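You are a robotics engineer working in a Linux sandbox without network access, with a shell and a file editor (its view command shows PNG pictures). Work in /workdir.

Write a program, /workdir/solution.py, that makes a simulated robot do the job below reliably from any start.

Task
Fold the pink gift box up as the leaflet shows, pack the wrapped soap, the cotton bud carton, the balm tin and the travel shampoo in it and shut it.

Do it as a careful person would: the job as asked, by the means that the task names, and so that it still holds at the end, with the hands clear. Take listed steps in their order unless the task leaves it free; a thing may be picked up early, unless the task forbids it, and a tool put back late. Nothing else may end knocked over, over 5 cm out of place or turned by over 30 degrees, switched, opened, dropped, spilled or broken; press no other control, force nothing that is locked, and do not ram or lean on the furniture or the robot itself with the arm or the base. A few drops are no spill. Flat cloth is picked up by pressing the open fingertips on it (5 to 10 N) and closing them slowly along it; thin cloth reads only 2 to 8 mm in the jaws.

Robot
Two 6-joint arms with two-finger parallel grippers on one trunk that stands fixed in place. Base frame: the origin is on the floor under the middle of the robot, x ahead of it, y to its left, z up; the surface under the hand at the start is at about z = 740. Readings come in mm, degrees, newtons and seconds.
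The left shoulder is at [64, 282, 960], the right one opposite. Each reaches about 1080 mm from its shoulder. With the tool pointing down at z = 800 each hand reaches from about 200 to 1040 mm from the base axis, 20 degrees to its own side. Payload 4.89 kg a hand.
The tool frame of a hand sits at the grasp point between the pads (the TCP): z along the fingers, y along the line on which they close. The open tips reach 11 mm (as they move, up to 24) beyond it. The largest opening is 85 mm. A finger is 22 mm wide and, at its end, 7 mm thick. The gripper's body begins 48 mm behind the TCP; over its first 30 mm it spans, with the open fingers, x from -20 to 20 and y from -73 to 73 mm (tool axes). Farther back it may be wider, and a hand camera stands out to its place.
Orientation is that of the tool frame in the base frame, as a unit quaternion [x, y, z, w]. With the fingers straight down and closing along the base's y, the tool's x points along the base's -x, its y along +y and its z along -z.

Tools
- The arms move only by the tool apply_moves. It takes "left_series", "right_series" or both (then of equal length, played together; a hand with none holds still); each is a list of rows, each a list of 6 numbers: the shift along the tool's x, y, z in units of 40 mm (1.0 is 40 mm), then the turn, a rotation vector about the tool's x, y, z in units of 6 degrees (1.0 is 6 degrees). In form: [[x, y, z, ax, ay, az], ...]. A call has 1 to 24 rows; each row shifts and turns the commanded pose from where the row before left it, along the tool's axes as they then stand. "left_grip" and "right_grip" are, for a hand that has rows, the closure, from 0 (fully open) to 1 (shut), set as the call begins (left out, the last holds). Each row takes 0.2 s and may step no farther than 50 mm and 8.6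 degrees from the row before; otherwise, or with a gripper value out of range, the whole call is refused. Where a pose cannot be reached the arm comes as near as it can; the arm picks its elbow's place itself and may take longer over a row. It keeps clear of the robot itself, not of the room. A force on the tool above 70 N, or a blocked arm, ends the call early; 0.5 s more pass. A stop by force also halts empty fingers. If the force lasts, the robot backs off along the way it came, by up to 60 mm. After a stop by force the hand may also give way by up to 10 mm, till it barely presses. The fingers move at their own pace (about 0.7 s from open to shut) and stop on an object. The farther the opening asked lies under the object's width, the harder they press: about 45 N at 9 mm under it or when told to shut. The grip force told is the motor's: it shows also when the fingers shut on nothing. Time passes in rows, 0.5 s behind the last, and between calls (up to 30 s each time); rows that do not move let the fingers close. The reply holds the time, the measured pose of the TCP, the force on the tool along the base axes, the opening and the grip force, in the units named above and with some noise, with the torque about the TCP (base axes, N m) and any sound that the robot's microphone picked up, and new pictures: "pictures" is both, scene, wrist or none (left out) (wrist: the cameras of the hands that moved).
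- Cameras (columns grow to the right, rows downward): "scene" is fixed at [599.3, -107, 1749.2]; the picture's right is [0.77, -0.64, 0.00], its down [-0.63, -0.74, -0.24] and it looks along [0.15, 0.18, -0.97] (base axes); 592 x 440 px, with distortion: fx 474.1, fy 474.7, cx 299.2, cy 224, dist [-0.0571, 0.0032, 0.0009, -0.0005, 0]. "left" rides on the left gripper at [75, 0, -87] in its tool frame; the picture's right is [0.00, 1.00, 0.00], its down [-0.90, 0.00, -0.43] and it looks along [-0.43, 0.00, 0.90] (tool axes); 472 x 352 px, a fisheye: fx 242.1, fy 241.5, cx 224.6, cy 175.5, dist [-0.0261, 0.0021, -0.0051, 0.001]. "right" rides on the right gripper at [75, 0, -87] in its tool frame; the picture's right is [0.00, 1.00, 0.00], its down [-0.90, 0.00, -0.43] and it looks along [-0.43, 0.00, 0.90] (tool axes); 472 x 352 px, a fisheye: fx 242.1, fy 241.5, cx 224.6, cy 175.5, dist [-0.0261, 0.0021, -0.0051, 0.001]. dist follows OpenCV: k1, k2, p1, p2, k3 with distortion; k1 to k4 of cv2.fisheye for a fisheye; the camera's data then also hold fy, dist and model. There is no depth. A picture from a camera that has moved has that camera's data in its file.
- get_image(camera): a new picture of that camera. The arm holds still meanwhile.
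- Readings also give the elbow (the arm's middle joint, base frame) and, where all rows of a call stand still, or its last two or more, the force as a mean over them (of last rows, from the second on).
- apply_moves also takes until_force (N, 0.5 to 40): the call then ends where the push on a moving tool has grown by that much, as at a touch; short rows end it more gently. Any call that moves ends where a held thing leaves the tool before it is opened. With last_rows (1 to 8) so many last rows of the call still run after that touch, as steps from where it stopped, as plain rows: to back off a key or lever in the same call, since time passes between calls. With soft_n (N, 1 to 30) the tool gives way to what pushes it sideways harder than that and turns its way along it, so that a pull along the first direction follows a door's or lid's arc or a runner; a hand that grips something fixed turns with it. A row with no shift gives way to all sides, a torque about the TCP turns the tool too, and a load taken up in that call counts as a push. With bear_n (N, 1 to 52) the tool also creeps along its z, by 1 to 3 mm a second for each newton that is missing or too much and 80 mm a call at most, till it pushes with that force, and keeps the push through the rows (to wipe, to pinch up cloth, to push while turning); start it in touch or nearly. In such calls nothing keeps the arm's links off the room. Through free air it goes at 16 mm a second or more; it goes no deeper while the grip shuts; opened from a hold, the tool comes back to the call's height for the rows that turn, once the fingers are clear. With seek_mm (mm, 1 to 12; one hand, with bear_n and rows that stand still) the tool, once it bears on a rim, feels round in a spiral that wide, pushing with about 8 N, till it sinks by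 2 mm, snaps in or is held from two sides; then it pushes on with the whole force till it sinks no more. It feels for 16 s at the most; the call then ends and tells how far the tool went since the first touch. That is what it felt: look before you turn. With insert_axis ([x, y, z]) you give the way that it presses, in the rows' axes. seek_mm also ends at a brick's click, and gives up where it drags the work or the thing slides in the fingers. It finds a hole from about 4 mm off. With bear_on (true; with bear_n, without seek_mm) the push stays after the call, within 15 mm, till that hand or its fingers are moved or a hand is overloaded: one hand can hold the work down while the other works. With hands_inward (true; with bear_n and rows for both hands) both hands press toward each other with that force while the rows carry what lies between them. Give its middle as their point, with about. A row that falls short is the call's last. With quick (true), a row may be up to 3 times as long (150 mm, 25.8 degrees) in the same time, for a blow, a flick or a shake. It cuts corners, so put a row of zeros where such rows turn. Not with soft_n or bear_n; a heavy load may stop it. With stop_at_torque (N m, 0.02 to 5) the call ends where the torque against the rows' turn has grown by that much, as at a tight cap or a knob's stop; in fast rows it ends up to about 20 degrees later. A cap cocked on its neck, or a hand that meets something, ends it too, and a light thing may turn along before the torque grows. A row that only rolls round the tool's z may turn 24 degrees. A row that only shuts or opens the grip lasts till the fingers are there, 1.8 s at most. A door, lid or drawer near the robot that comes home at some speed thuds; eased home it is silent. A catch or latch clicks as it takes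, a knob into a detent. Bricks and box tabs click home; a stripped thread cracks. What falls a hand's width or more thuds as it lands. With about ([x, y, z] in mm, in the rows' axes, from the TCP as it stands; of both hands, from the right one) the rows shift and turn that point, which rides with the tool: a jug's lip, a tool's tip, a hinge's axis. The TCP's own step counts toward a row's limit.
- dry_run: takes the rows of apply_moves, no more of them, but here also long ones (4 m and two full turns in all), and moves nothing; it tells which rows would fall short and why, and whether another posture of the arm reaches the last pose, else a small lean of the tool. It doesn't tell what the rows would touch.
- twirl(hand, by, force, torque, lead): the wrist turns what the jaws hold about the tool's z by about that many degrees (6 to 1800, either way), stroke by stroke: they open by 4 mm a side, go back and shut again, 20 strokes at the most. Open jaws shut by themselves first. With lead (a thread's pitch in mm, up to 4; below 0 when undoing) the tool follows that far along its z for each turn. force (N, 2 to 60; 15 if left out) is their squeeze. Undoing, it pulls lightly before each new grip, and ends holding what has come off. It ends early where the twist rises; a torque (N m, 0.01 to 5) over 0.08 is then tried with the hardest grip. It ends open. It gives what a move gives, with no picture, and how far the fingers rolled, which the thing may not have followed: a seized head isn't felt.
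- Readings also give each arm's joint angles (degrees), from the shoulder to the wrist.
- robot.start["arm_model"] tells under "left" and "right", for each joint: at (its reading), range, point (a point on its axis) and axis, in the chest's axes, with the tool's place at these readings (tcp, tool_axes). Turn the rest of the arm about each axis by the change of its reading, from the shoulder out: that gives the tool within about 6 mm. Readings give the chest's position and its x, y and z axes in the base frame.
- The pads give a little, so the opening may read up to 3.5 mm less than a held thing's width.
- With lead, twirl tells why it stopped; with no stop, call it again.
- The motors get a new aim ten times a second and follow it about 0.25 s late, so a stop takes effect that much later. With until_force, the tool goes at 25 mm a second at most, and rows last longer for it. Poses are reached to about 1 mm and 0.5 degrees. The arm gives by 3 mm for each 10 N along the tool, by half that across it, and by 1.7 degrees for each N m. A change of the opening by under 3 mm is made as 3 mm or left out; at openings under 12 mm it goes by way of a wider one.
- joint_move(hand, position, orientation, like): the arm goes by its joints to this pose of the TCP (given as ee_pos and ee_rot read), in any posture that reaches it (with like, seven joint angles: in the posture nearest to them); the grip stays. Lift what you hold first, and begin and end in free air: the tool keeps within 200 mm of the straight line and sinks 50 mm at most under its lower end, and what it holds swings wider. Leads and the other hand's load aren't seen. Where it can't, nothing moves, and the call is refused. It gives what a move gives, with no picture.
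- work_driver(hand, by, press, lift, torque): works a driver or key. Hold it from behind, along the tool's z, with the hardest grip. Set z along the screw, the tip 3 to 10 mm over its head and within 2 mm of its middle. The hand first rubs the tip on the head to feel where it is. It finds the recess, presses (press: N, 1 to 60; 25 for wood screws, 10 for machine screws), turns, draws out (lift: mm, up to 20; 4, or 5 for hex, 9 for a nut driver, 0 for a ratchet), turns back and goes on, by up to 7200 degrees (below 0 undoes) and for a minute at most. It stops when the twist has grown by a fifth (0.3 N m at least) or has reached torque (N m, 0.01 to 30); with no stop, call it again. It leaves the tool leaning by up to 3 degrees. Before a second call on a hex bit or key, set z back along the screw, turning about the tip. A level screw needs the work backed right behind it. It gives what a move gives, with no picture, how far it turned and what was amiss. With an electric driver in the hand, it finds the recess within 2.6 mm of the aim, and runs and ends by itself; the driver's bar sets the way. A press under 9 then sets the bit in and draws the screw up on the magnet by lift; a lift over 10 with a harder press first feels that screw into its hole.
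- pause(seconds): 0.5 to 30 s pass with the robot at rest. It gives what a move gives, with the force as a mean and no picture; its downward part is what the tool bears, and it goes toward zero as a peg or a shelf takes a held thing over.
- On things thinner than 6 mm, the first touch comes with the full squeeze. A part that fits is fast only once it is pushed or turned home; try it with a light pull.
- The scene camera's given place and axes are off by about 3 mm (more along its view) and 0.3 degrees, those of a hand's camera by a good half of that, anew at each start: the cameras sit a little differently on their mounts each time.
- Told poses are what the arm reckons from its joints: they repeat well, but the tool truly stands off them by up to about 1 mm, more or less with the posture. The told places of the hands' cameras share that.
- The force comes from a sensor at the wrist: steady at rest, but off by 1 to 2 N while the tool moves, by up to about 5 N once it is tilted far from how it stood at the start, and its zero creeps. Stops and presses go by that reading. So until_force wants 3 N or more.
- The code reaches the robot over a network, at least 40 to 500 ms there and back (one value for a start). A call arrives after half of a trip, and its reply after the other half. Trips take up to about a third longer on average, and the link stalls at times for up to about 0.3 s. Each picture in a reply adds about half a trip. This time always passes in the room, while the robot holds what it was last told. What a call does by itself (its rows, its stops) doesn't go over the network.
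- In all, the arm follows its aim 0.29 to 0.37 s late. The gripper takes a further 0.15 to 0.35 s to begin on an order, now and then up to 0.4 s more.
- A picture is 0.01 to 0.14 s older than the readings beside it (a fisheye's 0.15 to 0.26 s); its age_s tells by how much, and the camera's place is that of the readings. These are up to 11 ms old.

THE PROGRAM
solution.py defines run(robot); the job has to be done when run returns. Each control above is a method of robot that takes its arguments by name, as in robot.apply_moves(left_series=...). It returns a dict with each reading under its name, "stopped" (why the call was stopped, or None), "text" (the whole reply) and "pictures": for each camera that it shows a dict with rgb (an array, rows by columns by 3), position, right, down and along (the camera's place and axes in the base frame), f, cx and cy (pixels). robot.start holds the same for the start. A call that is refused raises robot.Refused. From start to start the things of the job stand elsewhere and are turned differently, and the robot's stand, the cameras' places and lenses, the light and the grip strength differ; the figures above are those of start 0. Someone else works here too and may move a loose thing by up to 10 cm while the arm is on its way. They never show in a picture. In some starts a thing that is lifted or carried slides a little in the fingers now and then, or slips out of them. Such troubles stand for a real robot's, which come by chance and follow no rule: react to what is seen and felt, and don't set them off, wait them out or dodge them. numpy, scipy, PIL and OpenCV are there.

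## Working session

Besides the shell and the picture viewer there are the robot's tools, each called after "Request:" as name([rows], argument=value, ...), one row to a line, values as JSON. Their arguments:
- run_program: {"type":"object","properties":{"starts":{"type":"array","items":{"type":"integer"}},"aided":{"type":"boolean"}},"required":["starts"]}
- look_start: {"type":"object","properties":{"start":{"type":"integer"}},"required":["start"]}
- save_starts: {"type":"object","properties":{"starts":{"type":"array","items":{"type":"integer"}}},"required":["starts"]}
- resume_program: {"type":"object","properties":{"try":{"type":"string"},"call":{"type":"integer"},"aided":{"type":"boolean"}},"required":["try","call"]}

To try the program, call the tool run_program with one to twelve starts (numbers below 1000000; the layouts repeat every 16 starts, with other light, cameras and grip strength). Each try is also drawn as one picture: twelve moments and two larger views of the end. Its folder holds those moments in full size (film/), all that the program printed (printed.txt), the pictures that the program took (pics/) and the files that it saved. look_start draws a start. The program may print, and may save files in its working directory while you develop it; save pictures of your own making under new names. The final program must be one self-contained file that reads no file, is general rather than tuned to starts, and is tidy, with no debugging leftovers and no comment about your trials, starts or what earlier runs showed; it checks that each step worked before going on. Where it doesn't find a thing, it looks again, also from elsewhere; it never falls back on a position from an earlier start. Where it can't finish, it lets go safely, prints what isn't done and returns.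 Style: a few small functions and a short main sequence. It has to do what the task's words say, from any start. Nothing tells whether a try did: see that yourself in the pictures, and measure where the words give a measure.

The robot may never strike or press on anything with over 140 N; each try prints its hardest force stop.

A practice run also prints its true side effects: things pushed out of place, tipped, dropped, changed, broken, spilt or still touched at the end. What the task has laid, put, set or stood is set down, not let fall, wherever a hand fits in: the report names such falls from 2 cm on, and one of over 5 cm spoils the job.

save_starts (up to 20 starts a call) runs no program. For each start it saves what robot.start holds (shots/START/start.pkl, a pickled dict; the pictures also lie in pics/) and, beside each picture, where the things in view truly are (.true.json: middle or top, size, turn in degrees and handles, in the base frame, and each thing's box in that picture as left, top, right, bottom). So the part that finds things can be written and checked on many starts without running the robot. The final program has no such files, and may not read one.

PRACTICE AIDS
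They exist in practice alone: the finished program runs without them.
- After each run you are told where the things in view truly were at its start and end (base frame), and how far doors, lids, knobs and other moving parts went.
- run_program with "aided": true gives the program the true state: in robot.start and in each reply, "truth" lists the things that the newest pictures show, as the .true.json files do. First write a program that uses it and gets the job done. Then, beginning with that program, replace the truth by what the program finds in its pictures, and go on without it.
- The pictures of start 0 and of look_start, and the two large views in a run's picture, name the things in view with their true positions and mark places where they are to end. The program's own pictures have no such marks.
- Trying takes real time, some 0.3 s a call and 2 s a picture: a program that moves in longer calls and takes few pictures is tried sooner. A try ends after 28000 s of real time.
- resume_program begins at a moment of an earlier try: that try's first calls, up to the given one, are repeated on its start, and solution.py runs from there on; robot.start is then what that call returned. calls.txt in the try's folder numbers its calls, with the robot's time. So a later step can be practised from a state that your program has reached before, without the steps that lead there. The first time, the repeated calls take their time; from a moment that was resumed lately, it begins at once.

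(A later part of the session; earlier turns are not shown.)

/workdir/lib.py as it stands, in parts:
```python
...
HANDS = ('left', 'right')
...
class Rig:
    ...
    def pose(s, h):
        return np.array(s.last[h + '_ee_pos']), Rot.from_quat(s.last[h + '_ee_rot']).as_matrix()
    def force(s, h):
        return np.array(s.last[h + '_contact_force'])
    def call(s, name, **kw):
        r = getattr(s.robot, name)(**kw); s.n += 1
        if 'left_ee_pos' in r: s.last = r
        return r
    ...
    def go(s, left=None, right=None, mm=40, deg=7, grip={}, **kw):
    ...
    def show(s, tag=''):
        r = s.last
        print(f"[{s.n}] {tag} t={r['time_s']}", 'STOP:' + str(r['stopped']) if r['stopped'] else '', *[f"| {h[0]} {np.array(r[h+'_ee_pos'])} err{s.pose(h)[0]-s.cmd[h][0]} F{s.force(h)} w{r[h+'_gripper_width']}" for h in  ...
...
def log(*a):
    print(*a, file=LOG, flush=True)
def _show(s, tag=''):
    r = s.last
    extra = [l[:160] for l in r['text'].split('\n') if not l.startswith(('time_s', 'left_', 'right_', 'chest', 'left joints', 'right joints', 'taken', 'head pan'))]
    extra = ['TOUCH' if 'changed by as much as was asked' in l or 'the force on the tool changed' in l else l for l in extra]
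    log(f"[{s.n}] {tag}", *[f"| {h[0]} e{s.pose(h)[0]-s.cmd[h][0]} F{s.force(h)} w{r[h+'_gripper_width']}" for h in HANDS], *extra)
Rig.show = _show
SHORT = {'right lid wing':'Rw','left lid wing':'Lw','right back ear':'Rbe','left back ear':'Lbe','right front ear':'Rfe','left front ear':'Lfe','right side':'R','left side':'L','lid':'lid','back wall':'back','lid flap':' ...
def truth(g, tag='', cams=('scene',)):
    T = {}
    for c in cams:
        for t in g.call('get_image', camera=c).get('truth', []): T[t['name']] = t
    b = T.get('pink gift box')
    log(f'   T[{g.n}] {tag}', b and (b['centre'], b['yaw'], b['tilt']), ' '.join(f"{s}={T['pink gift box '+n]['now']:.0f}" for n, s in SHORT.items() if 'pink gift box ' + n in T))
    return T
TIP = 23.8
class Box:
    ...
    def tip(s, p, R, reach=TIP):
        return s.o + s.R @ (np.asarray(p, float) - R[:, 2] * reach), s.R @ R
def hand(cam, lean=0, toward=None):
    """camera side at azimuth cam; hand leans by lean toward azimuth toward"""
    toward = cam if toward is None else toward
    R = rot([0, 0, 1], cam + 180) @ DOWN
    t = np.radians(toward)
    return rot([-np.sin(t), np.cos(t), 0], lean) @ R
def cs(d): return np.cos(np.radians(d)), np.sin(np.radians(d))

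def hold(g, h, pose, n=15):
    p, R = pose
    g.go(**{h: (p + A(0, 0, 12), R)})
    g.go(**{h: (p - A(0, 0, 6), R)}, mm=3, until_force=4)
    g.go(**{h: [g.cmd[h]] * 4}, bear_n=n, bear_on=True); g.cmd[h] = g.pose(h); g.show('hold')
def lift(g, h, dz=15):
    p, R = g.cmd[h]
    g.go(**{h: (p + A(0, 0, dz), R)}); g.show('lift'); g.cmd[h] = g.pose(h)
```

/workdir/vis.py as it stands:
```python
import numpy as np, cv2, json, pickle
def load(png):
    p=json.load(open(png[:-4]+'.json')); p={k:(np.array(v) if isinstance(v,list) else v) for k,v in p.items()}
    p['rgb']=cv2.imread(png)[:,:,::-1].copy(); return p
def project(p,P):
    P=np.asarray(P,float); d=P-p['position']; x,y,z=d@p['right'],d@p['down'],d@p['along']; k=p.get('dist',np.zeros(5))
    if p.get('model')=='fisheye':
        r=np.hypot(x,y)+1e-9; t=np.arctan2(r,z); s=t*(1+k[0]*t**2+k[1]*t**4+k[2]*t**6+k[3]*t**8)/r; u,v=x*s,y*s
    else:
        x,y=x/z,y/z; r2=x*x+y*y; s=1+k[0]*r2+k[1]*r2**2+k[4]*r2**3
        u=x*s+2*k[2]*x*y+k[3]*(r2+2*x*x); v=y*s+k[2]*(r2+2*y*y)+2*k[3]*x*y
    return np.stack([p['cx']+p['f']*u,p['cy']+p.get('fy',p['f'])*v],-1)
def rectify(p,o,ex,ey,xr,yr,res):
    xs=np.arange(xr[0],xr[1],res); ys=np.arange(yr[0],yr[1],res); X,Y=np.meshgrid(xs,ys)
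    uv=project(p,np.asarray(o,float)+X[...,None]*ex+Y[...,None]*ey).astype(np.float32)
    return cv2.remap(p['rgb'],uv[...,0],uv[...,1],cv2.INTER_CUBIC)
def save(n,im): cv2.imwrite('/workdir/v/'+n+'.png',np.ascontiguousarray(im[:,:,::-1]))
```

```bash
cd /workdir && cat $(ls -d runs/*|tail -1)/log.txt | sed 's/ w0.0//g; s/Lbe=-*0 //; s/Lfe=-*0 //; s/ L=-*0 .*//'
```

```text
[1] above | l e[ 0.1  0.  -0.9] F[0.4 0.5 0.4] | r e[-0.3  0.9  0.2] F[0.  0.5 0.7]
[5] hold | l e[-0.3 -0.2 -0.6] F[0.3 0.6 0.2] | r e[0. 0. 0.] F[-1.  -5.2 14.7]
[6] table | l e[0. 0. 0.] F[0.6 0.6 0.6] | r e[0.  0.1 0. ] F[-0.8 -4.8 14.9] TOUCH
-0.19999999999997797
[8] edge | l e[0. 0. 0.] F[ 0.6  1.6 -0.1] | r e[0.  0.2 0. ] F[-0.6 -4.4 14.9] TOUCH
138.6359293766509
   T[9] edge ([727.0, 97.0, 741.0], 98.0, 0) Rbe=0 Rfe=0 R=0
[10] push | l e[ 0.5  1.2 -0. ] F[0.5 3.2 1.1] | r e[0.  0.2 0. ] F[-0.5 -4.3 14.5]
[11] 5 | l e[ 0.4  1.1 -0.5] F[0.3 3.4 0. ] | r e[0.  0.2 0. ] F[-0.8 -4.5 14.7]
   T[12] 5 ([727.0, 97.0, 741.0], 98.0, 0) Rbe=0 Rfe=0 R=2
[13] 10 | l e[ 0.4 -0.2 -0.8] F[0.  0.9 0.1] | r e[0.  0.3 0. ] F[-0.5 -4.4 14.3]
   T[14] 10 ([727.0, 98.0, 741.0], 98.0, 0) Rbe=0 Rfe=0 R=1
[15] 20 | l e[ 0.4 -0.2 -0.6] F[ 0.3  0.4 -0.2] | r e[0.1 0.3 0. ] F[-0.4 -4.1 14.4]
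   T[16] 20 ([727.0, 98.0, 741.0], 98.0, 0) Rbe=0 Rfe=0 R=1
[17] 30 | l e[ 0.4 -0.  -0.1] F[ 0.9  0.5 -0.2] | r e[0.1 0.4 0. ] F[-0.4 -3.8 14.3]
   T[18] 30 ([727.0, 98.0, 741.0], 98.0, 0) Rbe=0 Rfe=0 R=1
[19] 45 | l e[ 0.3 -0.1  0.1] F[0.9 0.5 0.1] | r e[0.1 0.4 0. ] F[-0.6 -3.9 15. ]
   T[20] 45 ([727.0, 98.0, 741.0], 98.0, 0) Rbe=0 Rfe=0 R=1
[22] 60 | l e[ 0.5 -0.3 -0.2] F[ 0.4  0.7 -0.7] | r e[0.1 0.5 0. ] F[-0.6 -3.6 14.4]
   T[23] 60 ([727.0, 98.0, 741.0], 98.0, 0) Rbe=0 Rfe=0 R=1
[24] back | l e[0.8 0.3 0.1] F[0.3 0.3 0.1] | r e[0.2 0.5 0. ] F[-0.1 -3.4 14.5]
   T[25] released ([727.0, 98.0, 741.0], 98.0, 0) Rbe=0 Rfe=0 R=1
[27] 90 | l e[ 0.3 -0.2  0.8] F[0.4 0.8 0.2] | r e[0.2 0.6 0. ] F[-0.4 -3.1 14.5]
   T[28] 90 ([727.0, 98.0, 741.0], 98.0, 0) Rbe=0 Rfe=0 R=1
[29] back | l e[ 0.5 -0.6  0.7] F[ 0.6  0.3 -0.1] | r e[0.2 0.7 0. ] F[-0.4 -3.  14.7]
   T[30] released ([727.0, 98.0, 741.0], 98.0, 0) Rbe=0 Rfe=0 R=1
   T[32] later ([727.0, 98.0, 741.0], 98.0, 0) Rbe=0 Rfe=0 R=1
[34] 110 | l e[0.4 0.  1. ] F[ 0.1  0.9 -0.2] | r e[0.2 0.9 0. ] F[-0.7 -2.4 14.6]
   T[35] 110 ([727.0, 98.0, 741.0], 98.0, 0) Rbe=0 Rfe=-0 R=1
[36] back | l e[ 0.2 -0.7  1.6] F[0.5 0.4 0.8] | r e[0.2 1.  0. ] F[-0.5 -2.9 15.1]
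   T[37] released ([727.0, 98.0, 741.0], 98.0, 0) Rbe=0 Rfe=-0 R=1
[39] 130 | l e[-0.  -0.6  1.5] F[0.3 0.8 0.4] | r e[ 0.2  1.1 -0.1] F[-1.1 -2.9 16.6]
   T[40] 130 ([727.0, 99.0, 741.0], 98.0, 0) Rbe=0 Rfe=-0 R=1
[41] back | l e[ 0.9 -0.7  1.7] F[ 0.6 -0.2  0.1] | r e[ 0.2  1.1 -0.1] F[-1.1 -2.8 16.4]
   T[42] released ([727.0, 99.0, 741.0], 98.0, 0) Rbe=0 Rfe=-0 R=1
[44] 150 | l e[ 0.5 -0.8  2.4] F[0.3 0.5 0.2] | r e[ 0.3  1.2 -0.1] F[-0.9 -2.2 16.4]
   T[45] 150 ([727.0, 99.0, 741.0], 98.0, 0) Rbe=0 Rfe=-0 R=1
[46] back | l e[ 0.6 -1.   1.8] F[0.  0.1 0. ] | r e[ 0.3  1.3 -0.1] F[-0.9 -2.8 16.8]
   T[47] released ([727.0, 99.0, 741.0], 98.0, 0) Rbe=0 Rfe=-0 R=1
[48] lift | l e[ 1.  -1.   1.6] F[ 0.6 -0.1  0. ] | r e[-1.2  2.4 -7.4] F[0.6 0.6 0.6]
```

```bash
cd /workdir && cat > e.py <<'EOF'
def run(robot):
    g = Rig(robot)
    B = Box(726, 96, 98)
    H = hand(180, 15); P = hand(0, 0)
    g.go(right=B.tip([-50, 0, 120], H), left=B.tip([145, 0, 120], P), grip={'left': 1, 'right': 1}); g.show('above')
    g.go(left=B.tip([145, 0, 12], P)); hold(g, 'right', B.tip([-50, 0, 3], H), 20)
    for push in (3, 5):
        g.go(left=B.tip([145, 0, 8], P))
        g.go(left=B.tip([145, 0, -5], P), mm=3, until_force=4); g.show('table')
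        z0 = g.cmd['left'][0][2] - 740 - TIP; log(z0)
        g.go(left=B.tip([130, 0, z0], P), mm=1, until_force=4); g.show('edge')
        x0 = (B.R.T @ (g.cmd['left'][0] - B.o))[0]; log(x0)
        def at(a, r=45):
            c, s = cs(a); return B.tip([x0 - 45 - push + r * c, 0, z0 + r * s], P)
        g.go(left=at(0)); g.show('push')
        for a in (2, 4, 7, 10, 15, 20, 30, 45):
            g.go(left=at(a), mm=2); g.show(a); T = truth(g, a, ('left',))
            if a >= 10 and T['pink gift box right side']['now'] < 3: break
        else: break
        g.go(left=B.tip([145, 0, 12], P))
    def face(a, r=32, off=0):
        c, s = cs(a); return B.tip([81.5 + 11 + r * c + (1.3 + off) * s, 0, z0 + 1.3 + r * s - (1.3 + off) * c], P)
    if T['pink gift box right side']['now'] < 3: return
    for top in (60, 90, 110, 130, 150):
        g.go(left=[face(a, 34) for a in np.linspace(55, top, 8)], mm=5); g.go(left=[g.cmd['left']] * 3); g.show(top); truth(g, top, ('left',))
        g.go(left=[face(a, 34) for a in np.linspace(top, 55, 8)] + [face(10, 34)], mm=8); truth(g, 'released', ('left',))
        if top == 90:
            g.call('pause', seconds=20); truth(g, 'later', ('left',))
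    lift(g, 'right')
EOF
cat lib.py e.py > solution.py
```

```text
(no output)
```

Request:
run_program(starts=[15], aided=true)

```text
start 15: the program ran to its end; ended at 38 s after 35 calls; force stops 0; side effects: gift box is still touched; picture: runs/006_start15/film.png
truly, at the start (base frame, mm): pink gift box middle [726.0, 96.0, 741.0], turned 98.0 degrees; wrapped soap middle [740.0, 441.0, 749.0], turned -50.0 degrees; pink gift box inside top [725.0, 95.0, 743.0], turned 98.0 degrees; cotton bud carton middle [826.0, 349.0, 749.0], turned -100.0 degrees; balm tin middle [744.0, -102.0, 749.0], turned 66.0 degrees; travel shampoo middle [639.0, -184.0, 749.0], turned -99.0 degrees; pink gift box left lid wing middle [560.0, -23.0, 741.0], turned to 0.0 degrees (shut 90.0, open 0.0); pink gift box left back ear middle [651.0, -20.0, 741.0], turned to 0.0 degrees (shut 90.0, open 0.0); pink gift box right lid wing middle [534.0, 163.0, 741.0], turned to 0.0 degrees (shut 90.0, open 0.0); pink gift box lid flap middle [469.0, 59.0, 741.0], turned to 0.0 degrees (shut 90.0, open 0.0); pink gift box right back ear middle [621.0, 186.0, 741.0], turned to 0.0 degrees (shut 90.0, open 0.0); pink gift box lid middle [550.0, 70.0, 741.0], turned to 0.0 degrees (shut 90.0, open 0.0); pink gift box left side middle [741.0, -7.0, 741.0], turned to 0.0 degrees (shut 90.0, open 0.0); pink gift box back wall middle [635.0, 83.0, 741.0], turned to -0.0 degrees (shut 90.0, open 0.0); pink gift box right side middle [712.0, 199.0, 741.0], turned to 0.0 degrees (shut 90.0, open 0.0); pink gift box left front ear middle [834.0, 6.0, 741.0], turned to -0.0 degrees (shut 90.0, open 0.0)
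truly, at the end (base frame, mm): pink gift box middle [728.0, 96.0, 741.0], turned 98.0 degrees; wrapped soap middle [740.0, 441.0, 749.0], turned -50.0 degrees; pink gift box inside top [726.0, 96.0, 743.0], turned 98.0 degrees; cotton bud carton middle [826.0, 349.0, 749.0], turned -100.0 degrees; balm tin middle [744.0, -102.0, 749.0], turned 66.0 degrees; travel shampoo middle [639.0, -184.0, 749.0], turned -99.0 degrees; pink gift box right side middle [714.0, 200.0, 741.0], turned to -0.0 degrees (shut 90.0, open 0.0); pink gift box left side middle [742.0, -7.0, 742.0], turned to 0.0 degrees (shut 90.0, open 0.0); pink gift box right back ear middle [624.0, 187.0, 742.0], turned to 0.0 degrees (shut 90.0, open 0.0); pink gift box left back ear middle [652.0, -19.0, 742.0], turned to 0.0 degrees (shut 90.0, open 0.0); pink gift box left front ear middle [836.0, 6.0, 742.0], turned to 0.0 degrees (shut 90.0, open 0.0); pink gift box right front ear middle [807.0, 212.0, 742.0], turned to 0.0 degrees (shut 90.0, open 0.0); pink gift box back wall middle [637.0, 84.0, 741.0], turned to 0.0 degrees (shut 90.0, open 0.0); pink gift box front wall middle [819.0, 109.0, 742.0], turned to 0.0 degrees (shut 90.0, open 0.0); pink gift box wall top middle [845.0, 113.0, 742.0], turned to -0.0 degrees (shut 90.0, open 0.0); pink gift box inner wall middle [870.0, 116.0, 742.0], turned to -0.0 degrees (shut 90.0, open 0.0)
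truly, parts that move: pink gift box left lid wing turns from 90 (shut) to 0 (open) degrees: 0 at the start, 0 to 0 on the way, 0 at the end; pink gift box left back ear turns from 90 (shut) to 0 (open) degrees: 0 at the start, 0 to 0 on the way, 0 at the end; pink gift box right lid wing turns from 90 (shut) to 0 (open) degrees: 0 at the start, 0 to 0 on the way, 0 at the end; pink gift box lid flap turns from 90 (shut) to 0 (open) degrees: 0 at the start, 0 to 0 on the way, 0 at the end; pink gift box right back ear turns from 90 (shut) to 0 (open) degrees: 0 at the start, 0 to 0 on the way, 0 at the end; pink gift box lid turns from 90 (shut) to 0 (open) degrees: 0 at the start, 0 to 0 on the way, 0 at the end; pink gift box left side turns from 90 (shut) to 0 (open) degrees: 0 at the start, 0 to 0 on the way, 0 at the end; pink gift box back wall turns from 90 (shut) to 0 (open) degrees: -0 at the start, -0 to -0 on the way, 0 at the end
```

```bash
cd /workdir && cat $(ls -d runs/*|tail -1)/log.txt | sed 's/ w0.0//g; s/Lbe=-*0 //; s/Lfe=-*0 //; s/ L=-*0 .*//'
```

```text
[1] above | l e[-0.4 -0.6 -0.9] F[0.3 0.1 0.5] | r e[ 0.1  0.  -0.2] F[0.1 0.1 0.4]
[5] hold | l e[-0.8  0.  -0.4] F[0.5 0.4 0.4] | r e[0. 0. 0.] F[-3.2 -5.9 18.3]
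[7] table | l e[0. 0. 0.] F[0.5 0.3 1.2] | r e[0.1 0.2 0. ] F[-3.1 -5.5 19.6] TOUCH
-0.19999999999997797
[8] edge | l e[0. 0. 0.] F[0.3 1.8 1. ] | r e[0.2 0.3 0. ] F[-2.8 -5.  19.3] TOUCH
137.79875171896538
[9] push | l e[-0.2  2.9  0. ] F[-4.3  8.4  3.2] | r e[0.4 0.2 0. ] F[-2.1 -5.4 19.8]
[10] 2 | l e[ 0.2  2.8 -1.1] F[-2.2  8.4 -0.7] | r e[0.5 0.2 0. ] F[-2.1 -5.5 19.8]
   T[11] 2 ([728.0, 96.0, 741.0], 98.0, 0) Rbe=0 Rfe=0 R=1
[12] 4 | l e[ 0.2  2.8 -0.6] F[-0.3  8.7 -0.6] | r e[0.6 0.  0.2] F[-2.  -5.7 19.8]
   T[13] 4 ([728.0, 96.0, 741.0], 98.0, 0) Rbe=0 Rfe=0 R=3
[14] 7 | l e[ 0.1  2.8 -0.6] F[-0.3  8.1 -2. ] | r e[ 0.6 -0.1  0.2] F[-2.1 -5.6 19.8]
   T[15] 7 ([728.0, 96.0, 741.0], 98.0, 0) Rbe=0 Rfe=0 R=6
[16] 10 | l e[ 0.1  3.  -1.3] F[ 0.5  8.1 -1.7] | r e[ 0.6 -0.1  0.2] F[-2.  -6.1 19.9]
   T[17] 10 ([728.0, 96.0, 742.0], 98.0, 0) Rbe=0 Rfe=0 R=8
[18] 15 | l e[ 0.9  0.5 -0.4] F[ 0.7  0.6 -0.5] | r e[ 0.7 -0.1  0.2] F[-1.7 -5.9 19.9]
   T[19] 15 ([728.0, 96.0, 741.0], 98.0, 0) Rbe=0 Rfe=0 R=0
[22] table | l e[0. 0. 0.] F[0.7 0.5 0.2] | r e[0.7 0.  0.2] F[-1.4 -5.1 19.7] TOUCH
0.09999999999997655
[23] edge | l e[0. 0. 0.] F[0.2 0.6 0.3] | r e[0.7 0.1 0.2] F[-1.4 -4.8 19.8] TOUCH
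138.665369633045
[24] push | l e[ 0.   3.7 -0.1] F[-1.5 10.5  2.5] | r e[0.7 0.1 0.2] F[-1.4 -5.2 19.6]
[25] 2 | l e[-0.   3.7 -0.8] F[-0.7 10.3 -0.1] | r e[0.7 0.1 0.2] F[-1.3 -5.1 19.5]
   T[26] 2 ([728.0, 97.0, 741.0], 98.0, 0) Rbe=0 Rfe=0 R=1
[27] 4 | l e[ 0.2  3.6 -0.7] F[-0.6 10.1 -0.2] | r e[0.8 0.1 0.2] F[-1.3 -5.4 19.7]
   T[28] 4 ([728.0, 97.0, 741.0], 98.0, 0) Rbe=0 Rfe=0 R=3
[29] 7 | l e[-0.   3.8 -1.2] F[-0.8  9.9 -1. ] | r e[0.8 0.  0.2] F[-1.3 -5.4 19.6]
   T[30] 7 ([728.0, 96.0, 741.0], 98.0, 0) Rbe=0 Rfe=0 R=6
[31] 10 | l e[ 0.1  3.7 -0.6] F[-1.3  9.8 -1.7] | r e[0.8 0.  0.2] F[-1.1 -5.7 19.4]
   T[32] 10 ([728.0, 96.0, 741.0], 98.0, 0) Rbe=0 Rfe=0 R=9
[33] 15 | l e[-0.1 -0.1  0.1] F[ 0.6  0.8 -0.3] | r e[ 0.8 -0.1  0.2] F[-0.9 -5.2 19.3]
   T[34] 15 ([728.0, 96.0, 741.0], 98.0, 0) Rbe=0 Rfe=0 R=-0
```

```bash
cd /workdir && python3 - <<'EOF'
s=open('lib.py').read()
s=s.replace("""{T['pink gift box '+n]['now']:.0f}" for n, s in SHORT.items() if 'pink gift box ' + n in T))""","""{T['pink gift box '+n]['now']:.1f}" for n, s in SHORT.items() if abs(T.get('pink gift box ' + n, {}).get('now', 0)) > .25))""")
s=s.replace("""*[f"| {h[0]} e{s.pose(h)[0]-s.cmd[h][0]} F{s.force(h)} w{r[h+'_gripper_width']}" for h in HANDS]""","""*[f"| {h[0]} e{s.pose(h)[0]-s.cmd[h][0]} F{s.force(h)}" + (f" w{r[h+'_gripper_width']}" if r[h+'_gripper_width'] > .5 else '') for h in hands or HANDS]""").replace("def _show(s, tag=''):","def _show(s, tag='', *hands):")
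open('lib.py','w').write(s)
EOF
cat > e.py <<'EOF'
def run(robot):
    g = Rig(robot)
    B = Box(726, 96, 98)
    H = hand(180, 15); P = hand(0, 0)
    g.go(right=B.tip([-50, 0, 120], H), left=B.tip([145, 0, 120], P), grip={'left': 1, 'right': 1})
    g.go(left=B.tip([145, 0, 12], P)); hold(g, 'right', B.tip([-50, 0, 3], H), 20)
    g.go(left=B.tip([145, 0, -5], P), mm=3, until_force=4); g.show('table')
    z0 = g.cmd['left'][0][2] - 740 - TIP; log(z0)
    g.go(left=B.tip([130, 0, z0], P), mm=1, until_force=4); g.show('edge')
    x0 = (B.R.T @ (g.cmd['left'][0] - B.o))[0]; log(x0)
    def at(a, push, r=45):
        c, s = cs(a); return B.tip([x0 - 45 - push + r * c, 0, z0 + r * s], P)
    g.go(left=[at(0, 4), at(5, 4), at(10, 4)], mm=1.5); g.show('up', 'left'); truth(g, 'up', ('left',))
    g.go(left=[at(5, 4), at(3, 3), at(3, -3)], mm=1.5); g.show('off', 'left'); truth(g, 'off', ('left',))
    g.go(left=[at(-.5, -3), at(-.5, 4), at(5, 4), at(10, 4)], mm=1.5); g.show('up', 'left'); truth(g, 'up', ('left',))
    for a in (15, 20, 30, 45):
        g.go(left=[at(a, 4)], mm=2); g.show(a, 'left'); T = truth(g, a, ('left',))
        if T['pink gift box right side']['now'] < 3: break
    if T['pink gift box right side']['now'] < 3:
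        g.go(left=[B.tip([145, 0, 12], P), at(0, -5)], mm=8)
        g.go(left=[at(-1, -3), at(-1, 7), at(5, 7), at(10, 7)], mm=1.5); g.show('up', 'left')
        for a in (15, 20, 30, 45):
            g.go(left=[at(a, 7)], mm=2); g.show(a); T = truth(g, a, ('left',))
            if T['pink gift box right side']['now'] < 3: return
    def face(a, r=32, off=0):
        c, s = cs(a); return B.tip([81.5 + 11 + r * c + (1.3 + off) * s, 0, z0 + 1.3 + r * s - (1.3 + off) * c], P)
    for top in (60, 90, 110, 130, 150):
        g.go(left=[face(a, 34) for a in np.linspace(55, top, 8)] + [face(top, 34)] * 2, mm=5); g.show(top, 'left'); truth(g, top, ('left',))
        g.go(left=[face(a, 34) for a in np.linspace(top, 55, 8)] + [face(25, 40)], mm=8); g.show('off', 'left'); truth(g, 'released', ('left',))
        if top == 90:
            g.call('pause', seconds=20); truth(g, 'later', ('left',))
    lift(g, 'right')
EOF
cat lib.py e.py > solution.py
```

```text
(no output)
```

Request:
run_program(starts=[15], aided=true)

```text
start 15: the program ran to its end; ended at 31 s after 19 calls; force stops 0; side effects: gift box is still touched; picture: runs/007_start15/film.png
truly, at the start (base frame, mm): pink gift box middle [726.0, 96.0, 741.0], turned 98.0 degrees; wrapped soap middle [740.0, 441.0, 749.0], turned -50.0 degrees; pink gift box inside top [725.0, 95.0, 743.0], turned 98.0 degrees; cotton bud carton middle [826.0, 349.0, 749.0], turned -100.0 degrees; balm tin middle [744.0, -102.0, 749.0], turned 66.0 degrees; travel shampoo middle [639.0, -184.0, 749.0], turned -99.0 degrees; pink gift box left lid wing middle [560.0, -23.0, 741.0], turned to 0.0 degrees (shut 90.0, open 0.0); pink gift box left back ear middle [651.0, -20.0, 741.0], turned to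 0.0 degrees (shut 90.0, open 0.0); pink gift box right lid wing middle [534.0, 163.0, 741.0], turned to 0.0 degrees (shut 90.0, open 0.0); pink gift box lid flap middle [469.0, 59.0, 741.0], turned to 0.0 degrees (shut 90.0, open 0.0); pink gift box right back ear middle [621.0, 186.0, 741.0], turned to 0.0 degrees (shut 90.0, open 0.0); pink gift box lid middle [550.0, 70.0, 741.0], turned to 0.0 degrees (shut 90.0, open 0.0); pink gift box left side middle [741.0, -7.0, 741.0], turned to 0.0 degrees (shut 90.0, open 0.0); pink gift box back wall middle [635.0, 83.0, 741.0], turned to -0.0 degrees (shut 90.0, open 0.0); pink gift box right side middle [712.0, 199.0, 741.0], turned to 0.0 degrees (shut 90.0, open 0.0); pink gift box left front ear middle [834.0, 6.0, 741.0], turned to -0.0 degrees (shut 90.0, open 0.0)
truly, at the end (base frame, mm): pink gift box middle [728.0, 97.0, 741.0], turned 98.0 degrees; wrapped soap middle [740.0, 441.0, 749.0], turned -50.0 degrees; pink gift box inside top [726.0, 97.0, 743.0], turned 98.0 degrees; cotton bud carton middle [826.0, 349.0, 749.0], turned -100.0 degrees; balm tin middle [744.0, -102.0, 749.0], turned 66.0 degrees; travel shampoo middle [639.0, -184.0, 749.0], turned -99.0 degrees; pink gift box right side middle [713.0, 200.0, 742.0], turned to 1.3 degrees (shut 90.0, open 0.0); pink gift box left side middle [742.0, -6.0, 741.0], turned to 0.0 degrees (shut 90.0, open 0.0); pink gift box right back ear middle [623.0, 187.0, 742.0], turned to 0.0 degrees (shut 90.0, open 0.0); pink gift box right front ear middle [806.0, 213.0, 742.0], turned to 0.0 degrees (shut 90.0, open 0.0); pink gift box left back ear middle [652.0, -19.0, 742.0], turned to 0.0 degrees (shut 90.0, open 0.0); pink gift box left front ear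 middle [836.0, 7.0, 742.0], turned to -0.0 degrees (shut 90.0, open 0.0); pink gift box back wall middle [637.0, 84.0, 741.0], turned to 0.0 degrees (shut 90.0, open 0.0); pink gift box front wall middle [818.0, 110.0, 742.0], turned to 0.0 degrees (shut 90.0, open 0.0); pink gift box wall top middle [844.0, 114.0, 742.0], turned to -0.0 degrees (shut 90.0, open 0.0); pink gift box inner wall middle [869.0, 117.0, 742.0], turned to -0.0 degrees (shut 90.0, open 0.0)
truly, parts that move: pink gift box left lid wing turns from 90 (shut) to 0 (open) degrees: 0 at the start, 0 to 0 on the way, 0 at the end; pink gift box left back ear turns from 90 (shut) to 0 (open) degrees: 0 at the start, 0 to 0 on the way, 0 at the end; pink gift box right lid wing turns from 90 (shut) to 0 (open) degrees: 0 at the start, 0 to 0 on the way, 0 at the end; pink gift box lid flap turns from 90 (shut) to 0 (open) degrees: 0 at the start, 0 to 0 on the way, 0 at the end; pink gift box right back ear turns from 90 (shut) to 0 (open) degrees: 0 at the start, 0 to 0 on the way, 0 at the end; pink gift box lid turns from 90 (shut) to 0 (open) degrees: 0 at the start, 0 to 0 on the way, 0 at the end; pink gift box left side turns from 90 (shut) to 0 (open) degrees: 0 at the start, 0 to 0 on the way, 0 at the end; pink gift box back wall turns from 90 (shut) to 0 (open) degrees: -0 at the start, -0 to -0 on the way, 0 at the end
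```

```bash
cd /workdir && cat $(ls -d runs/*|tail -1)/log.txt
```

```text
[5] hold | l e[-0.9  0.4 -0.5] F[0.5 0.3 0.7] | r e[0. 0. 0.] F[-4.8 -4.9 18.5]
[6] table | l e[0. 0. 0.] F[0.5 0.5 0.7] | r e[0.1 0.2 0. ] F[-4.3 -4.4 18.4] TOUCH
0.09999999999997655
[7] edge | l e[0. 0. 0.] F[0.6 0.9 0.3] | r e[0.2 0.3 0. ] F[-4.2 -4.4 18.6] TOUCH
143.4277567644942
[8] up | l e[-0.2  0.   0.1] F[ 0.5  0.6 -0.2]
   T[9] up ([727.0, 97.0, 741.0], 98.0, 0) 
[10] off | l e[ 0.4  0.3 -0.2] F[ 0.3  0.  -0.3]
   T[11] off ([727.0, 97.0, 741.0], 98.0, 0) 
[12] up | l e[-0.2  0.  -1. ] F[ 0.6  0.5 -0.1]
   T[13] up ([727.0, 97.0, 741.0], 98.0, 0) 
[14] 15 | l e[-0.1 -0.1 -1.1] F[0.7 0.6 0.1]
   T[15] 15 ([727.0, 97.0, 741.0], 98.0, 0) 
[17] up | l e[-0.1  0.6 -0.9] F[0.1 0.8 0.2]
[18] 15 | l e[-0.   0.8 -0.6] F[ 0.5  0.6 -0.3] | r e[ 0.5  0.6 -0.1] F[-2.7 -2.6 20.2]
   T[19] 15 ([728.0, 97.0, 741.0], 98.0, 0) R=1.3
```

```bash
cd /workdir && sed -i "s/    g.go(left=B.tip(\[130, 0, z0\], P), mm=1, until_force=4)/    g.go(left=B.tip([145, 0, z0 + 1.2], P)); g.go(left=B.tip([130, 0, z0 + 1.2], P), mm=1, until_force=4)/; s/g.go(left=\[at(0, 4), at(5, 4)/g.go(left=[at(0, -1), at(0, 4), at(5, 4)/" e.py && cat lib.py e.py > solution.py
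```

```text
(no output)
```

Request:
run_program(starts=[15], aided=true)

```text
start 15: the program ran to its end; ended at 92 s after 45 calls; force stops 0; side effects: none; picture: runs/008_start15/film.png
truly, at the start (base frame, mm): pink gift box middle [726.0, 96.0, 741.0], turned 98.0 degrees; wrapped soap middle [740.0, 441.0, 749.0], turned -50.0 degrees; pink gift box inside top [725.0, 95.0, 743.0], turned 98.0 degrees; cotton bud carton middle [826.0, 349.0, 749.0], turned -100.0 degrees; balm tin middle [744.0, -102.0, 749.0], turned 66.0 degrees; travel shampoo middle [639.0, -184.0, 749.0], turned -99.0 degrees; pink gift box left lid wing middle [560.0, -23.0, 741.0], turned to 0.0 degrees (shut 90.0, open 0.0); pink gift box left back ear middle [651.0, -20.0, 741.0], turned to 0.0 degrees (shut 90.0, open 0.0); pink gift box right lid wing middle [534.0, 163.0, 741.0], turned to 0.0 degrees (shut 90.0, open 0.0); pink gift box lid flap middle [469.0, 59.0, 741.0], turned to 0.0 degrees (shut 90.0, open 0.0); pink gift box right back ear middle [621.0, 186.0, 741.0], turned to 0.0 degrees (shut 90.0, open 0.0); pink gift box lid middle [550.0, 70.0, 741.0], turned to 0.0 degrees (shut 90.0, open 0.0); pink gift box left side middle [741.0, -7.0, 741.0], turned to 0.0 degrees (shut 90.0, open 0.0); pink gift box back wall middle [635.0, 83.0, 741.0], turned to -0.0 degrees (shut 90.0, open 0.0); pink gift box right side middle [712.0, 199.0, 741.0], turned to 0.0 degrees (shut 90.0, open 0.0); pink gift box left front ear middle [834.0, 6.0, 741.0], turned to -0.0 degrees (shut 90.0, open 0.0)
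truly, at the end (base frame, mm): pink gift box middle [728.0, 96.0, 742.0], turned 98.0 degrees; wrapped soap middle [740.0, 441.0, 749.0], turned -50.0 degrees; pink gift box inside top [727.0, 96.0, 743.0], turned 98.0 degrees; cotton bud carton middle [826.0, 349.0, 749.0], turned -100.0 degrees; balm tin middle [744.0, -102.0, 749.0], turned 66.0 degrees; travel shampoo middle [639.0, -184.0, 749.0], turned -99.0 degrees; pink gift box right side middle [716.0, 182.0, 764.0], turned to 78.6 degrees (shut 90.0, open 0.0); pink gift box left side middle [743.0, -7.0, 742.0], turned to 0.5 degrees (shut 90.0, open 0.0); pink gift box right back ear middle [626.0, 172.0, 763.0], turned to -7.4 degrees (shut 90.0, open 0.0); pink gift box right front ear middle [809.0, 198.0, 763.0], turned to -7.4 degrees (shut 90.0, open 0.0); pink gift box left back ear middle [653.0, -19.0, 742.0], turned to 0.0 degrees (shut 90.0, open 0.0); pink gift box back wall middle [637.0, 84.0, 742.0], turned to -0.0 degrees (shut 90.0, open 0.0); pink gift box front wall middle [819.0, 109.0, 742.0], turned to 0.0 degrees (shut 90.0, open 0.0); pink gift box left front ear middle [836.0, 7.0, 742.0], turned to 0.0 degrees (shut 90.0, open 0.0); pink gift box wall top middle [845.0, 113.0, 742.0], turned to -0.0 degrees (shut 90.0, open 0.0); pink gift box inner wall middle [870.0, 117.0, 742.0], turned to -0.0 degrees (shut 90.0, open 0.0)
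truly, parts that move: pink gift box left lid wing turns from 90 (shut) to 0 (open) degrees: 0 at the start, 0 to 0 on the way, 0 at the end; pink gift box left back ear turns from 90 (shut) to 0 (open) degrees: 0 at the start, 0 to 0 on the way, 0 at the end; pink gift box right lid wing turns from 90 (shut) to 0 (open) degrees: 0 at the start, 0 to 0 on the way, 0 at the end; pink gift box lid flap turns from 90 (shut) to 0 (open) degrees: 0 at the start, 0 to 0 on the way, 0 at the end; pink gift box right back ear turns from 90 (shut) to 0 (open) degrees: 0 at the start, -20.4 to 0 on the way, -7.4 at the end; pink gift box lid turns from 90 (shut) to 0 (open) degrees: 0 at the start, 0 to 0 on the way, 0 at the end; pink gift box left side turns from 90 (shut) to 0 (open) degrees: 0 at the start, 0 to 0.5 on the way, 0.5 at the end; pink gift box back wall turns from 90 (shut) to 0 (open) degrees: -0 at the start, -0 to 0.1 on the way, -0 at the end
```

```bash
cd /workdir && cat $(ls -d runs/*|tail -1)/log.txt
```

```text
[5] hold | l e[-0.9  0.4 -0.5] F[0.5 0.3 0.7] | r e[0. 0. 0.] F[-4.8 -4.9 18.5]
[6] table | l e[0. 0. 0.] F[0.5 0.5 0.7] | r e[0.1 0.2 0. ] F[-4.3 -4.4 18.4] TOUCH
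0.09999999999997655
[8] edge | l e[0. 0. 0.] F[0.8 1.2 0.6] | r e[0.3 0.3 0. ] F[-3.6 -3.9 18.4] TOUCH
137.92882441843577
[9] up | l e[ 0.2  3.6 -0.6] F[-0.5 10.4 -1.4]
   T[10] up ([728.0, 96.0, 741.0], 98.0, 0) R=9.2
[11] off | l e[ 0.8 -0.1 -0.5] F[0.1 0.2 0.6]
   T[12] off ([728.0, 96.0, 741.0], 98.0, 0) R=1.2
[13] up | l e[ 0.4  3.5 -1.2] F[-0.4  9.5 -2.2]
   T[14] up ([728.0, 96.0, 741.0], 98.0, 0) R=9.9
[15] 15 | l e[ 0.1  3.3 -1.3] F[-0.7  9.3 -2.7]
   T[16] 15 ([728.0, 96.0, 742.0], 98.0, 0) R=13.1 L=0.4
[17] 20 | l e[ 0.3  3.3 -1.6] F[-0.9 10.5 -2. ]
   T[18] 20 ([728.0, 96.0, 742.0], 98.0, 0) R=19.8 L=0.5
[19] 30 | l e[ 0.6  2.8 -0.9] F[-1.7 10.1  0.7]
   T[20] 30 ([728.0, 96.0, 741.0], 98.0, 0) R=30.6 L=0.5
[21] 45 | l e[0.6 1.8 0.9] F[-0.5  8.8  2.2]
   T[22] 45 ([728.0, 96.0, 741.0], 98.0, 0) R=48.2 L=0.5
[23] 60 | l e[0.9 1.4 0.3] F[0.7 4.3 1.8]
   T[24] 60 ([728.0, 96.0, 741.0], 98.0, 0) R=65.2 L=0.5
[25] off | l e[ 1.1 -0.1 -0.1] F[0.3 0.8 0.4]
   T[26] released ([728.0, 96.0, 741.0], 98.0, 0) R=36.4 L=0.5
[27] 90 | l e[ 0.9  0.5 -0.5] F[ 1.2  2.7 -1.3]
   T[28] 90 ([728.0, 96.0, 741.0], 98.0, 0) R=89.0 L=0.5
[29] off | l e[ 1.  -0.3 -0.3] F[ 1.  -0.1  0.6]
   T[30] released ([728.0, 96.0, 741.0], 98.0, 0) R=45.6 L=0.5
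   T[32] later ([728.0, 96.0, 741.0], 98.0, 0) R=45.6 L=0.5
[33] 110 | l e[ 0.6 -0.1  0. ] F[ 0.2  4.2 -1. ]
   T[34] 110 ([728.0, 96.0, 741.0], 98.0, 0) R=110.2 L=0.5
[35] off | l e[ 0.6 -0.4 -0.7] F[0.6 0.1 0.2]
   T[36] released ([728.0, 96.0, 741.0], 98.0, 0) R=57.2 L=0.5
[37] 130 | l e[ 0.3 -0.1 -0.1] F[0.8 4.1 0.7]
   T[38] 130 ([728.0, 96.0, 741.0], 98.0, 0) R=130.5 L=0.5
[39] off | l e[ 0.6 -1.3 -0.7] F[0.6 0.6 0.9]
   T[40] released ([728.0, 97.0, 741.0], 98.0, 0) R=68.6 L=0.5
[41] 150 | l e[0.4 2.  2.8] F[-2.6 10.7  8.3]
   T[42] 150 ([728.0, 96.0, 741.0], 98.0, 0) Rbe=-20.4 Rfe=-20.4 R=144.0 L=0.5
[43] off | l e[ 0.6 -1.4 -1.1] F[ 0.  -0.2  0. ]
   T[44] released ([728.0, 96.0, 741.0], 98.0, 0) Rbe=-7.4 Rfe=-7.4 R=78.6 L=0.5
[45] lift | l e[ 0.8 -1.5 -1.5] F[0.  0.3 0.4] | r e[-0.9  1.3 -9.7] F[0.7 0.1 0.4]
```

```bash
cd /workdir
cat > e.py <<'EOF'
def run(robot):
    g = Rig(robot)
    B = Box(726, 96, 98)
    H = hand(180, 15); P = hand(0, 0); z0 = .1
    def face(a, r=32, off=0):
        c, s = cs(a); return B.tip([81.5 + 11 + r * c + (1.3 + off) * s, 0, z0 + 1.3 + r * s - (1.3 + off) * c], P)
    for wait in (0, 0, 5, 25):
        top = 130
        g.go(left=[face(a, 34) for a in np.linspace(55, top, 8)] + [face(top, 34)] * 2, mm=8); g.show(top, 'left')
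        if wait: g.go(left=[face(top, 34)] * 5 * wait);  g.show('waited', 'left')
        g.go(left=[face(a, 34) for a in np.linspace(top, 55, 8)] + [face(45, 40)], mm=8); truth(g, 'released', ('left',))
    for a in (75, 80, 90, 100, 110, 120):
        g.go(left=[face(a, 34)] * 4, mm=5); g.show(a, 'left')
    g.go(left=[face(a, 34) for a in np.linspace(110, 55, 8)] + [face(45, 40)], mm=8); g.go(left=[g.cmd['left']] * 3); g.show('free', 'left')
EOF
cat lib.py e.py > solution.py
python3 -c "
from vis import *
ims=[]
for i in range(16):
    p=pickle.load(open(f'shots/{i}/start.pkl','rb'))['pictures']['scene']
    im=rectify(p,[1300,800,740],np.array([0,-1.,0]),np.array([-1.,0,0]),(0,1600),(0,1100),3.5)
    for x in range(300,1300,100):
        v=int((1300-x)/3.5); cv2.line(im,(0,v),(6,v),(255,255,0)); cv2.putText(im,str(x),(8,v+3),0,.3,(255,255,0))
    for x,y in [(x,y) for x in (400,600,800,1000) for y in (-600,-300,0,300,600)]: cv2.drawMarker(im,(int((800-y)/3.5),int((1300-x)/3.5)),(0,255,255),0,5)
    cv2.putText(im,str(i),(40,20),0,.7,(0,255,0),2); ims.append(im)
save('a',np.vstack([np.hstack(ims[k*4:k*4+4]) for k in range(4)]))
"
```

```text
(no output)
```

Request:
resume_program(try="008_start15", call=39, aided=true)

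```text
start 15: the program ran to its end; ended at 157 s after 28 calls; force stops 0; side effects: gift box is still touched; picture: runs/009_start15/film.png
truly, at the start (base frame, mm): pink gift box middle [726.0, 96.0, 741.0], turned 98.0 degrees; wrapped soap middle [740.0, 441.0, 749.0], turned -50.0 degrees; pink gift box inside top [725.0, 95.0, 743.0], turned 98.0 degrees; cotton bud carton middle [826.0, 349.0, 749.0], turned -100.0 degrees; balm tin middle [744.0, -102.0, 749.0], turned 66.0 degrees; travel shampoo middle [639.0, -184.0, 749.0], turned -99.0 degrees; pink gift box left lid wing middle [560.0, -23.0, 741.0], turned to 0.0 degrees (shut 90.0, open 0.0); pink gift box left back ear middle [651.0, -20.0, 741.0], turned to 0.0 degrees (shut 90.0, open 0.0); pink gift box right lid wing middle [534.0, 163.0, 741.0], turned to 0.0 degrees (shut 90.0, open 0.0); pink gift box lid flap middle [469.0, 59.0, 741.0], turned to 0.0 degrees (shut 90.0, open 0.0); pink gift box right back ear middle [621.0, 186.0, 741.0], turned to 0.0 degrees (shut 90.0, open 0.0); pink gift box lid middle [550.0, 70.0, 741.0], turned to 0.0 degrees (shut 90.0, open 0.0); pink gift box left side middle [741.0, -7.0, 741.0], turned to 0.0 degrees (shut 90.0, open 0.0); pink gift box back wall middle [635.0, 83.0, 741.0], turned to -0.0 degrees (shut 90.0, open 0.0); pink gift box right side middle [712.0, 199.0, 741.0], turned to 0.0 degrees (shut 90.0, open 0.0); pink gift box left front ear middle [834.0, 6.0, 741.0], turned to -0.0 degrees (shut 90.0, open 0.0)
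truly, at the end (base frame, mm): pink gift box middle [728.0, 97.0, 741.0], turned 98.0 degrees; wrapped soap middle [740.0, 441.0, 749.0], turned -50.0 degrees; pink gift box inside top [727.0, 97.0, 743.0], turned 98.0 degrees; cotton bud carton middle [826.0, 349.0, 749.0], turned -100.0 degrees; balm tin middle [744.0, -102.0, 749.0], turned 66.0 degrees; travel shampoo middle [639.0, -184.0, 749.0], turned -99.0 degrees; pink gift box right side middle [716.0, 183.0, 764.0], turned to 76.6 degrees (shut 90.0, open 0.0); pink gift box left side middle [743.0, -6.0, 742.0], turned to 0.5 degrees (shut 90.0, open 0.0); pink gift box right back ear middle [626.0, 170.0, 763.0], turned to 0.0 degrees (shut 90.0, open 0.0); pink gift box right front ear middle [809.0, 196.0, 763.0], turned to 0.0 degrees (shut 90.0, open 0.0); pink gift box left back ear middle [653.0, -19.0, 742.0], turned to 0.0 degrees (shut 90.0, open 0.0); pink gift box left front ear middle [836.0, 7.0, 742.0], turned to -0.0 degrees (shut 90.0, open 0.0); pink gift box back wall middle [637.0, 84.0, 741.0], turned to 0.0 degrees (shut 90.0, open 0.0); pink gift box front wall middle [819.0, 110.0, 742.0], turned to 0.0 degrees (shut 90.0, open 0.0); pink gift box wall top middle [845.0, 114.0, 742.0], turned to -0.0 degrees (shut 90.0, open 0.0); pink gift box inner wall middle [870.0, 117.0, 742.0], turned to -0.0 degrees (shut 90.0, open 0.0)
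truly, parts that move: pink gift box left lid wing turns from 90 (shut) to 0 (open) degrees: 0 at the start, 0 to 0 on the way, 0 at the end; pink gift box left back ear turns from 90 (shut) to 0 (open) degrees: 0 at the start, 0 to 0 on the way, 0 at the end; pink gift box right lid wing turns from 90 (shut) to 0 (open) degrees: 0 at the start, 0 to 0 on the way, 0 at the end; pink gift box lid flap turns from 90 (shut) to 0 (open) degrees: 0 at the start, 0 to 0 on the way, 0 at the end; pink gift box right back ear turns from 90 (shut) to 0 (open) degrees: 0 at the start, 0 to 0 on the way, 0 at the end; pink gift box lid turns from 90 (shut) to 0 (open) degrees: 0 at the start, 0 to 0 on the way, 0 at the end; pink gift box left side turns from 90 (shut) to 0 (open) degrees: 0 at the start, 0 to 0.5 on the way, 0.5 at the end; pink gift box back wall turns from 90 (shut) to 0 (open) degrees: -0 at the start, -0 to 0.1 on the way, 0 at the end
```

```bash
cd /workdir && cat $(ls -d runs/*|tail -1)/log.txt
```

```text
[1] 130 | l e[0.1 0.7 0.1] F[0.9 3.5 1.7]
   T[3] released ([728.0, 97.0, 741.0], 98.0, 0) R=71.6 L=0.5
[4] 130 | l e[0.2 0.7 0.3] F[0.6 3.7 1.6]
   T[6] released ([728.0, 97.0, 741.0], 98.0, 0) R=73.3 L=0.5
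[7] 130 | l e[0.3 0.4 0.1] F[0.7 3.9 0.6]
[9] waited | l e[0.3 0.3 0.1] F[0.7 3.9 0.5]
   T[11] released ([728.0, 97.0, 741.0], 98.0, 0) R=76.6 L=0.5
[12] 130 | l e[-0.   0.7  0. ] F[1.  3.7 0.9]
[18] waited | l e[-0.2  0.6  0. ] F[0.3 3.2 1. ]
   T[20] released ([728.0, 97.0, 741.0], 98.0, 0) R=76.6 L=0.5
[21] 75 | l e[ 0.2  0.  -0.1] F[ 0.4  1.2 -0.3]
[22] 80 | l e[-0.4 -0.1 -0.5] F[ 1.   1.2 -0.2]
[23] 90 | l e[ 0.5  0.3 -0.3] F[ 0.4  2.2 -0.1]
[24] 100 | l e[0.1 0.1 0.2] F[ 0.5  1.8 -0.7]
[25] 110 | l e[ 0.3  0.  -0.2] F[-0.4  1.8  0.7]
[26] 120 | l e[0.1 0.3 0.2] F[0.1 3.3 0.4]
[28] free | l e[-0.2 -0.6 -0.2] F[ 0.   0.5 -0.4]
```

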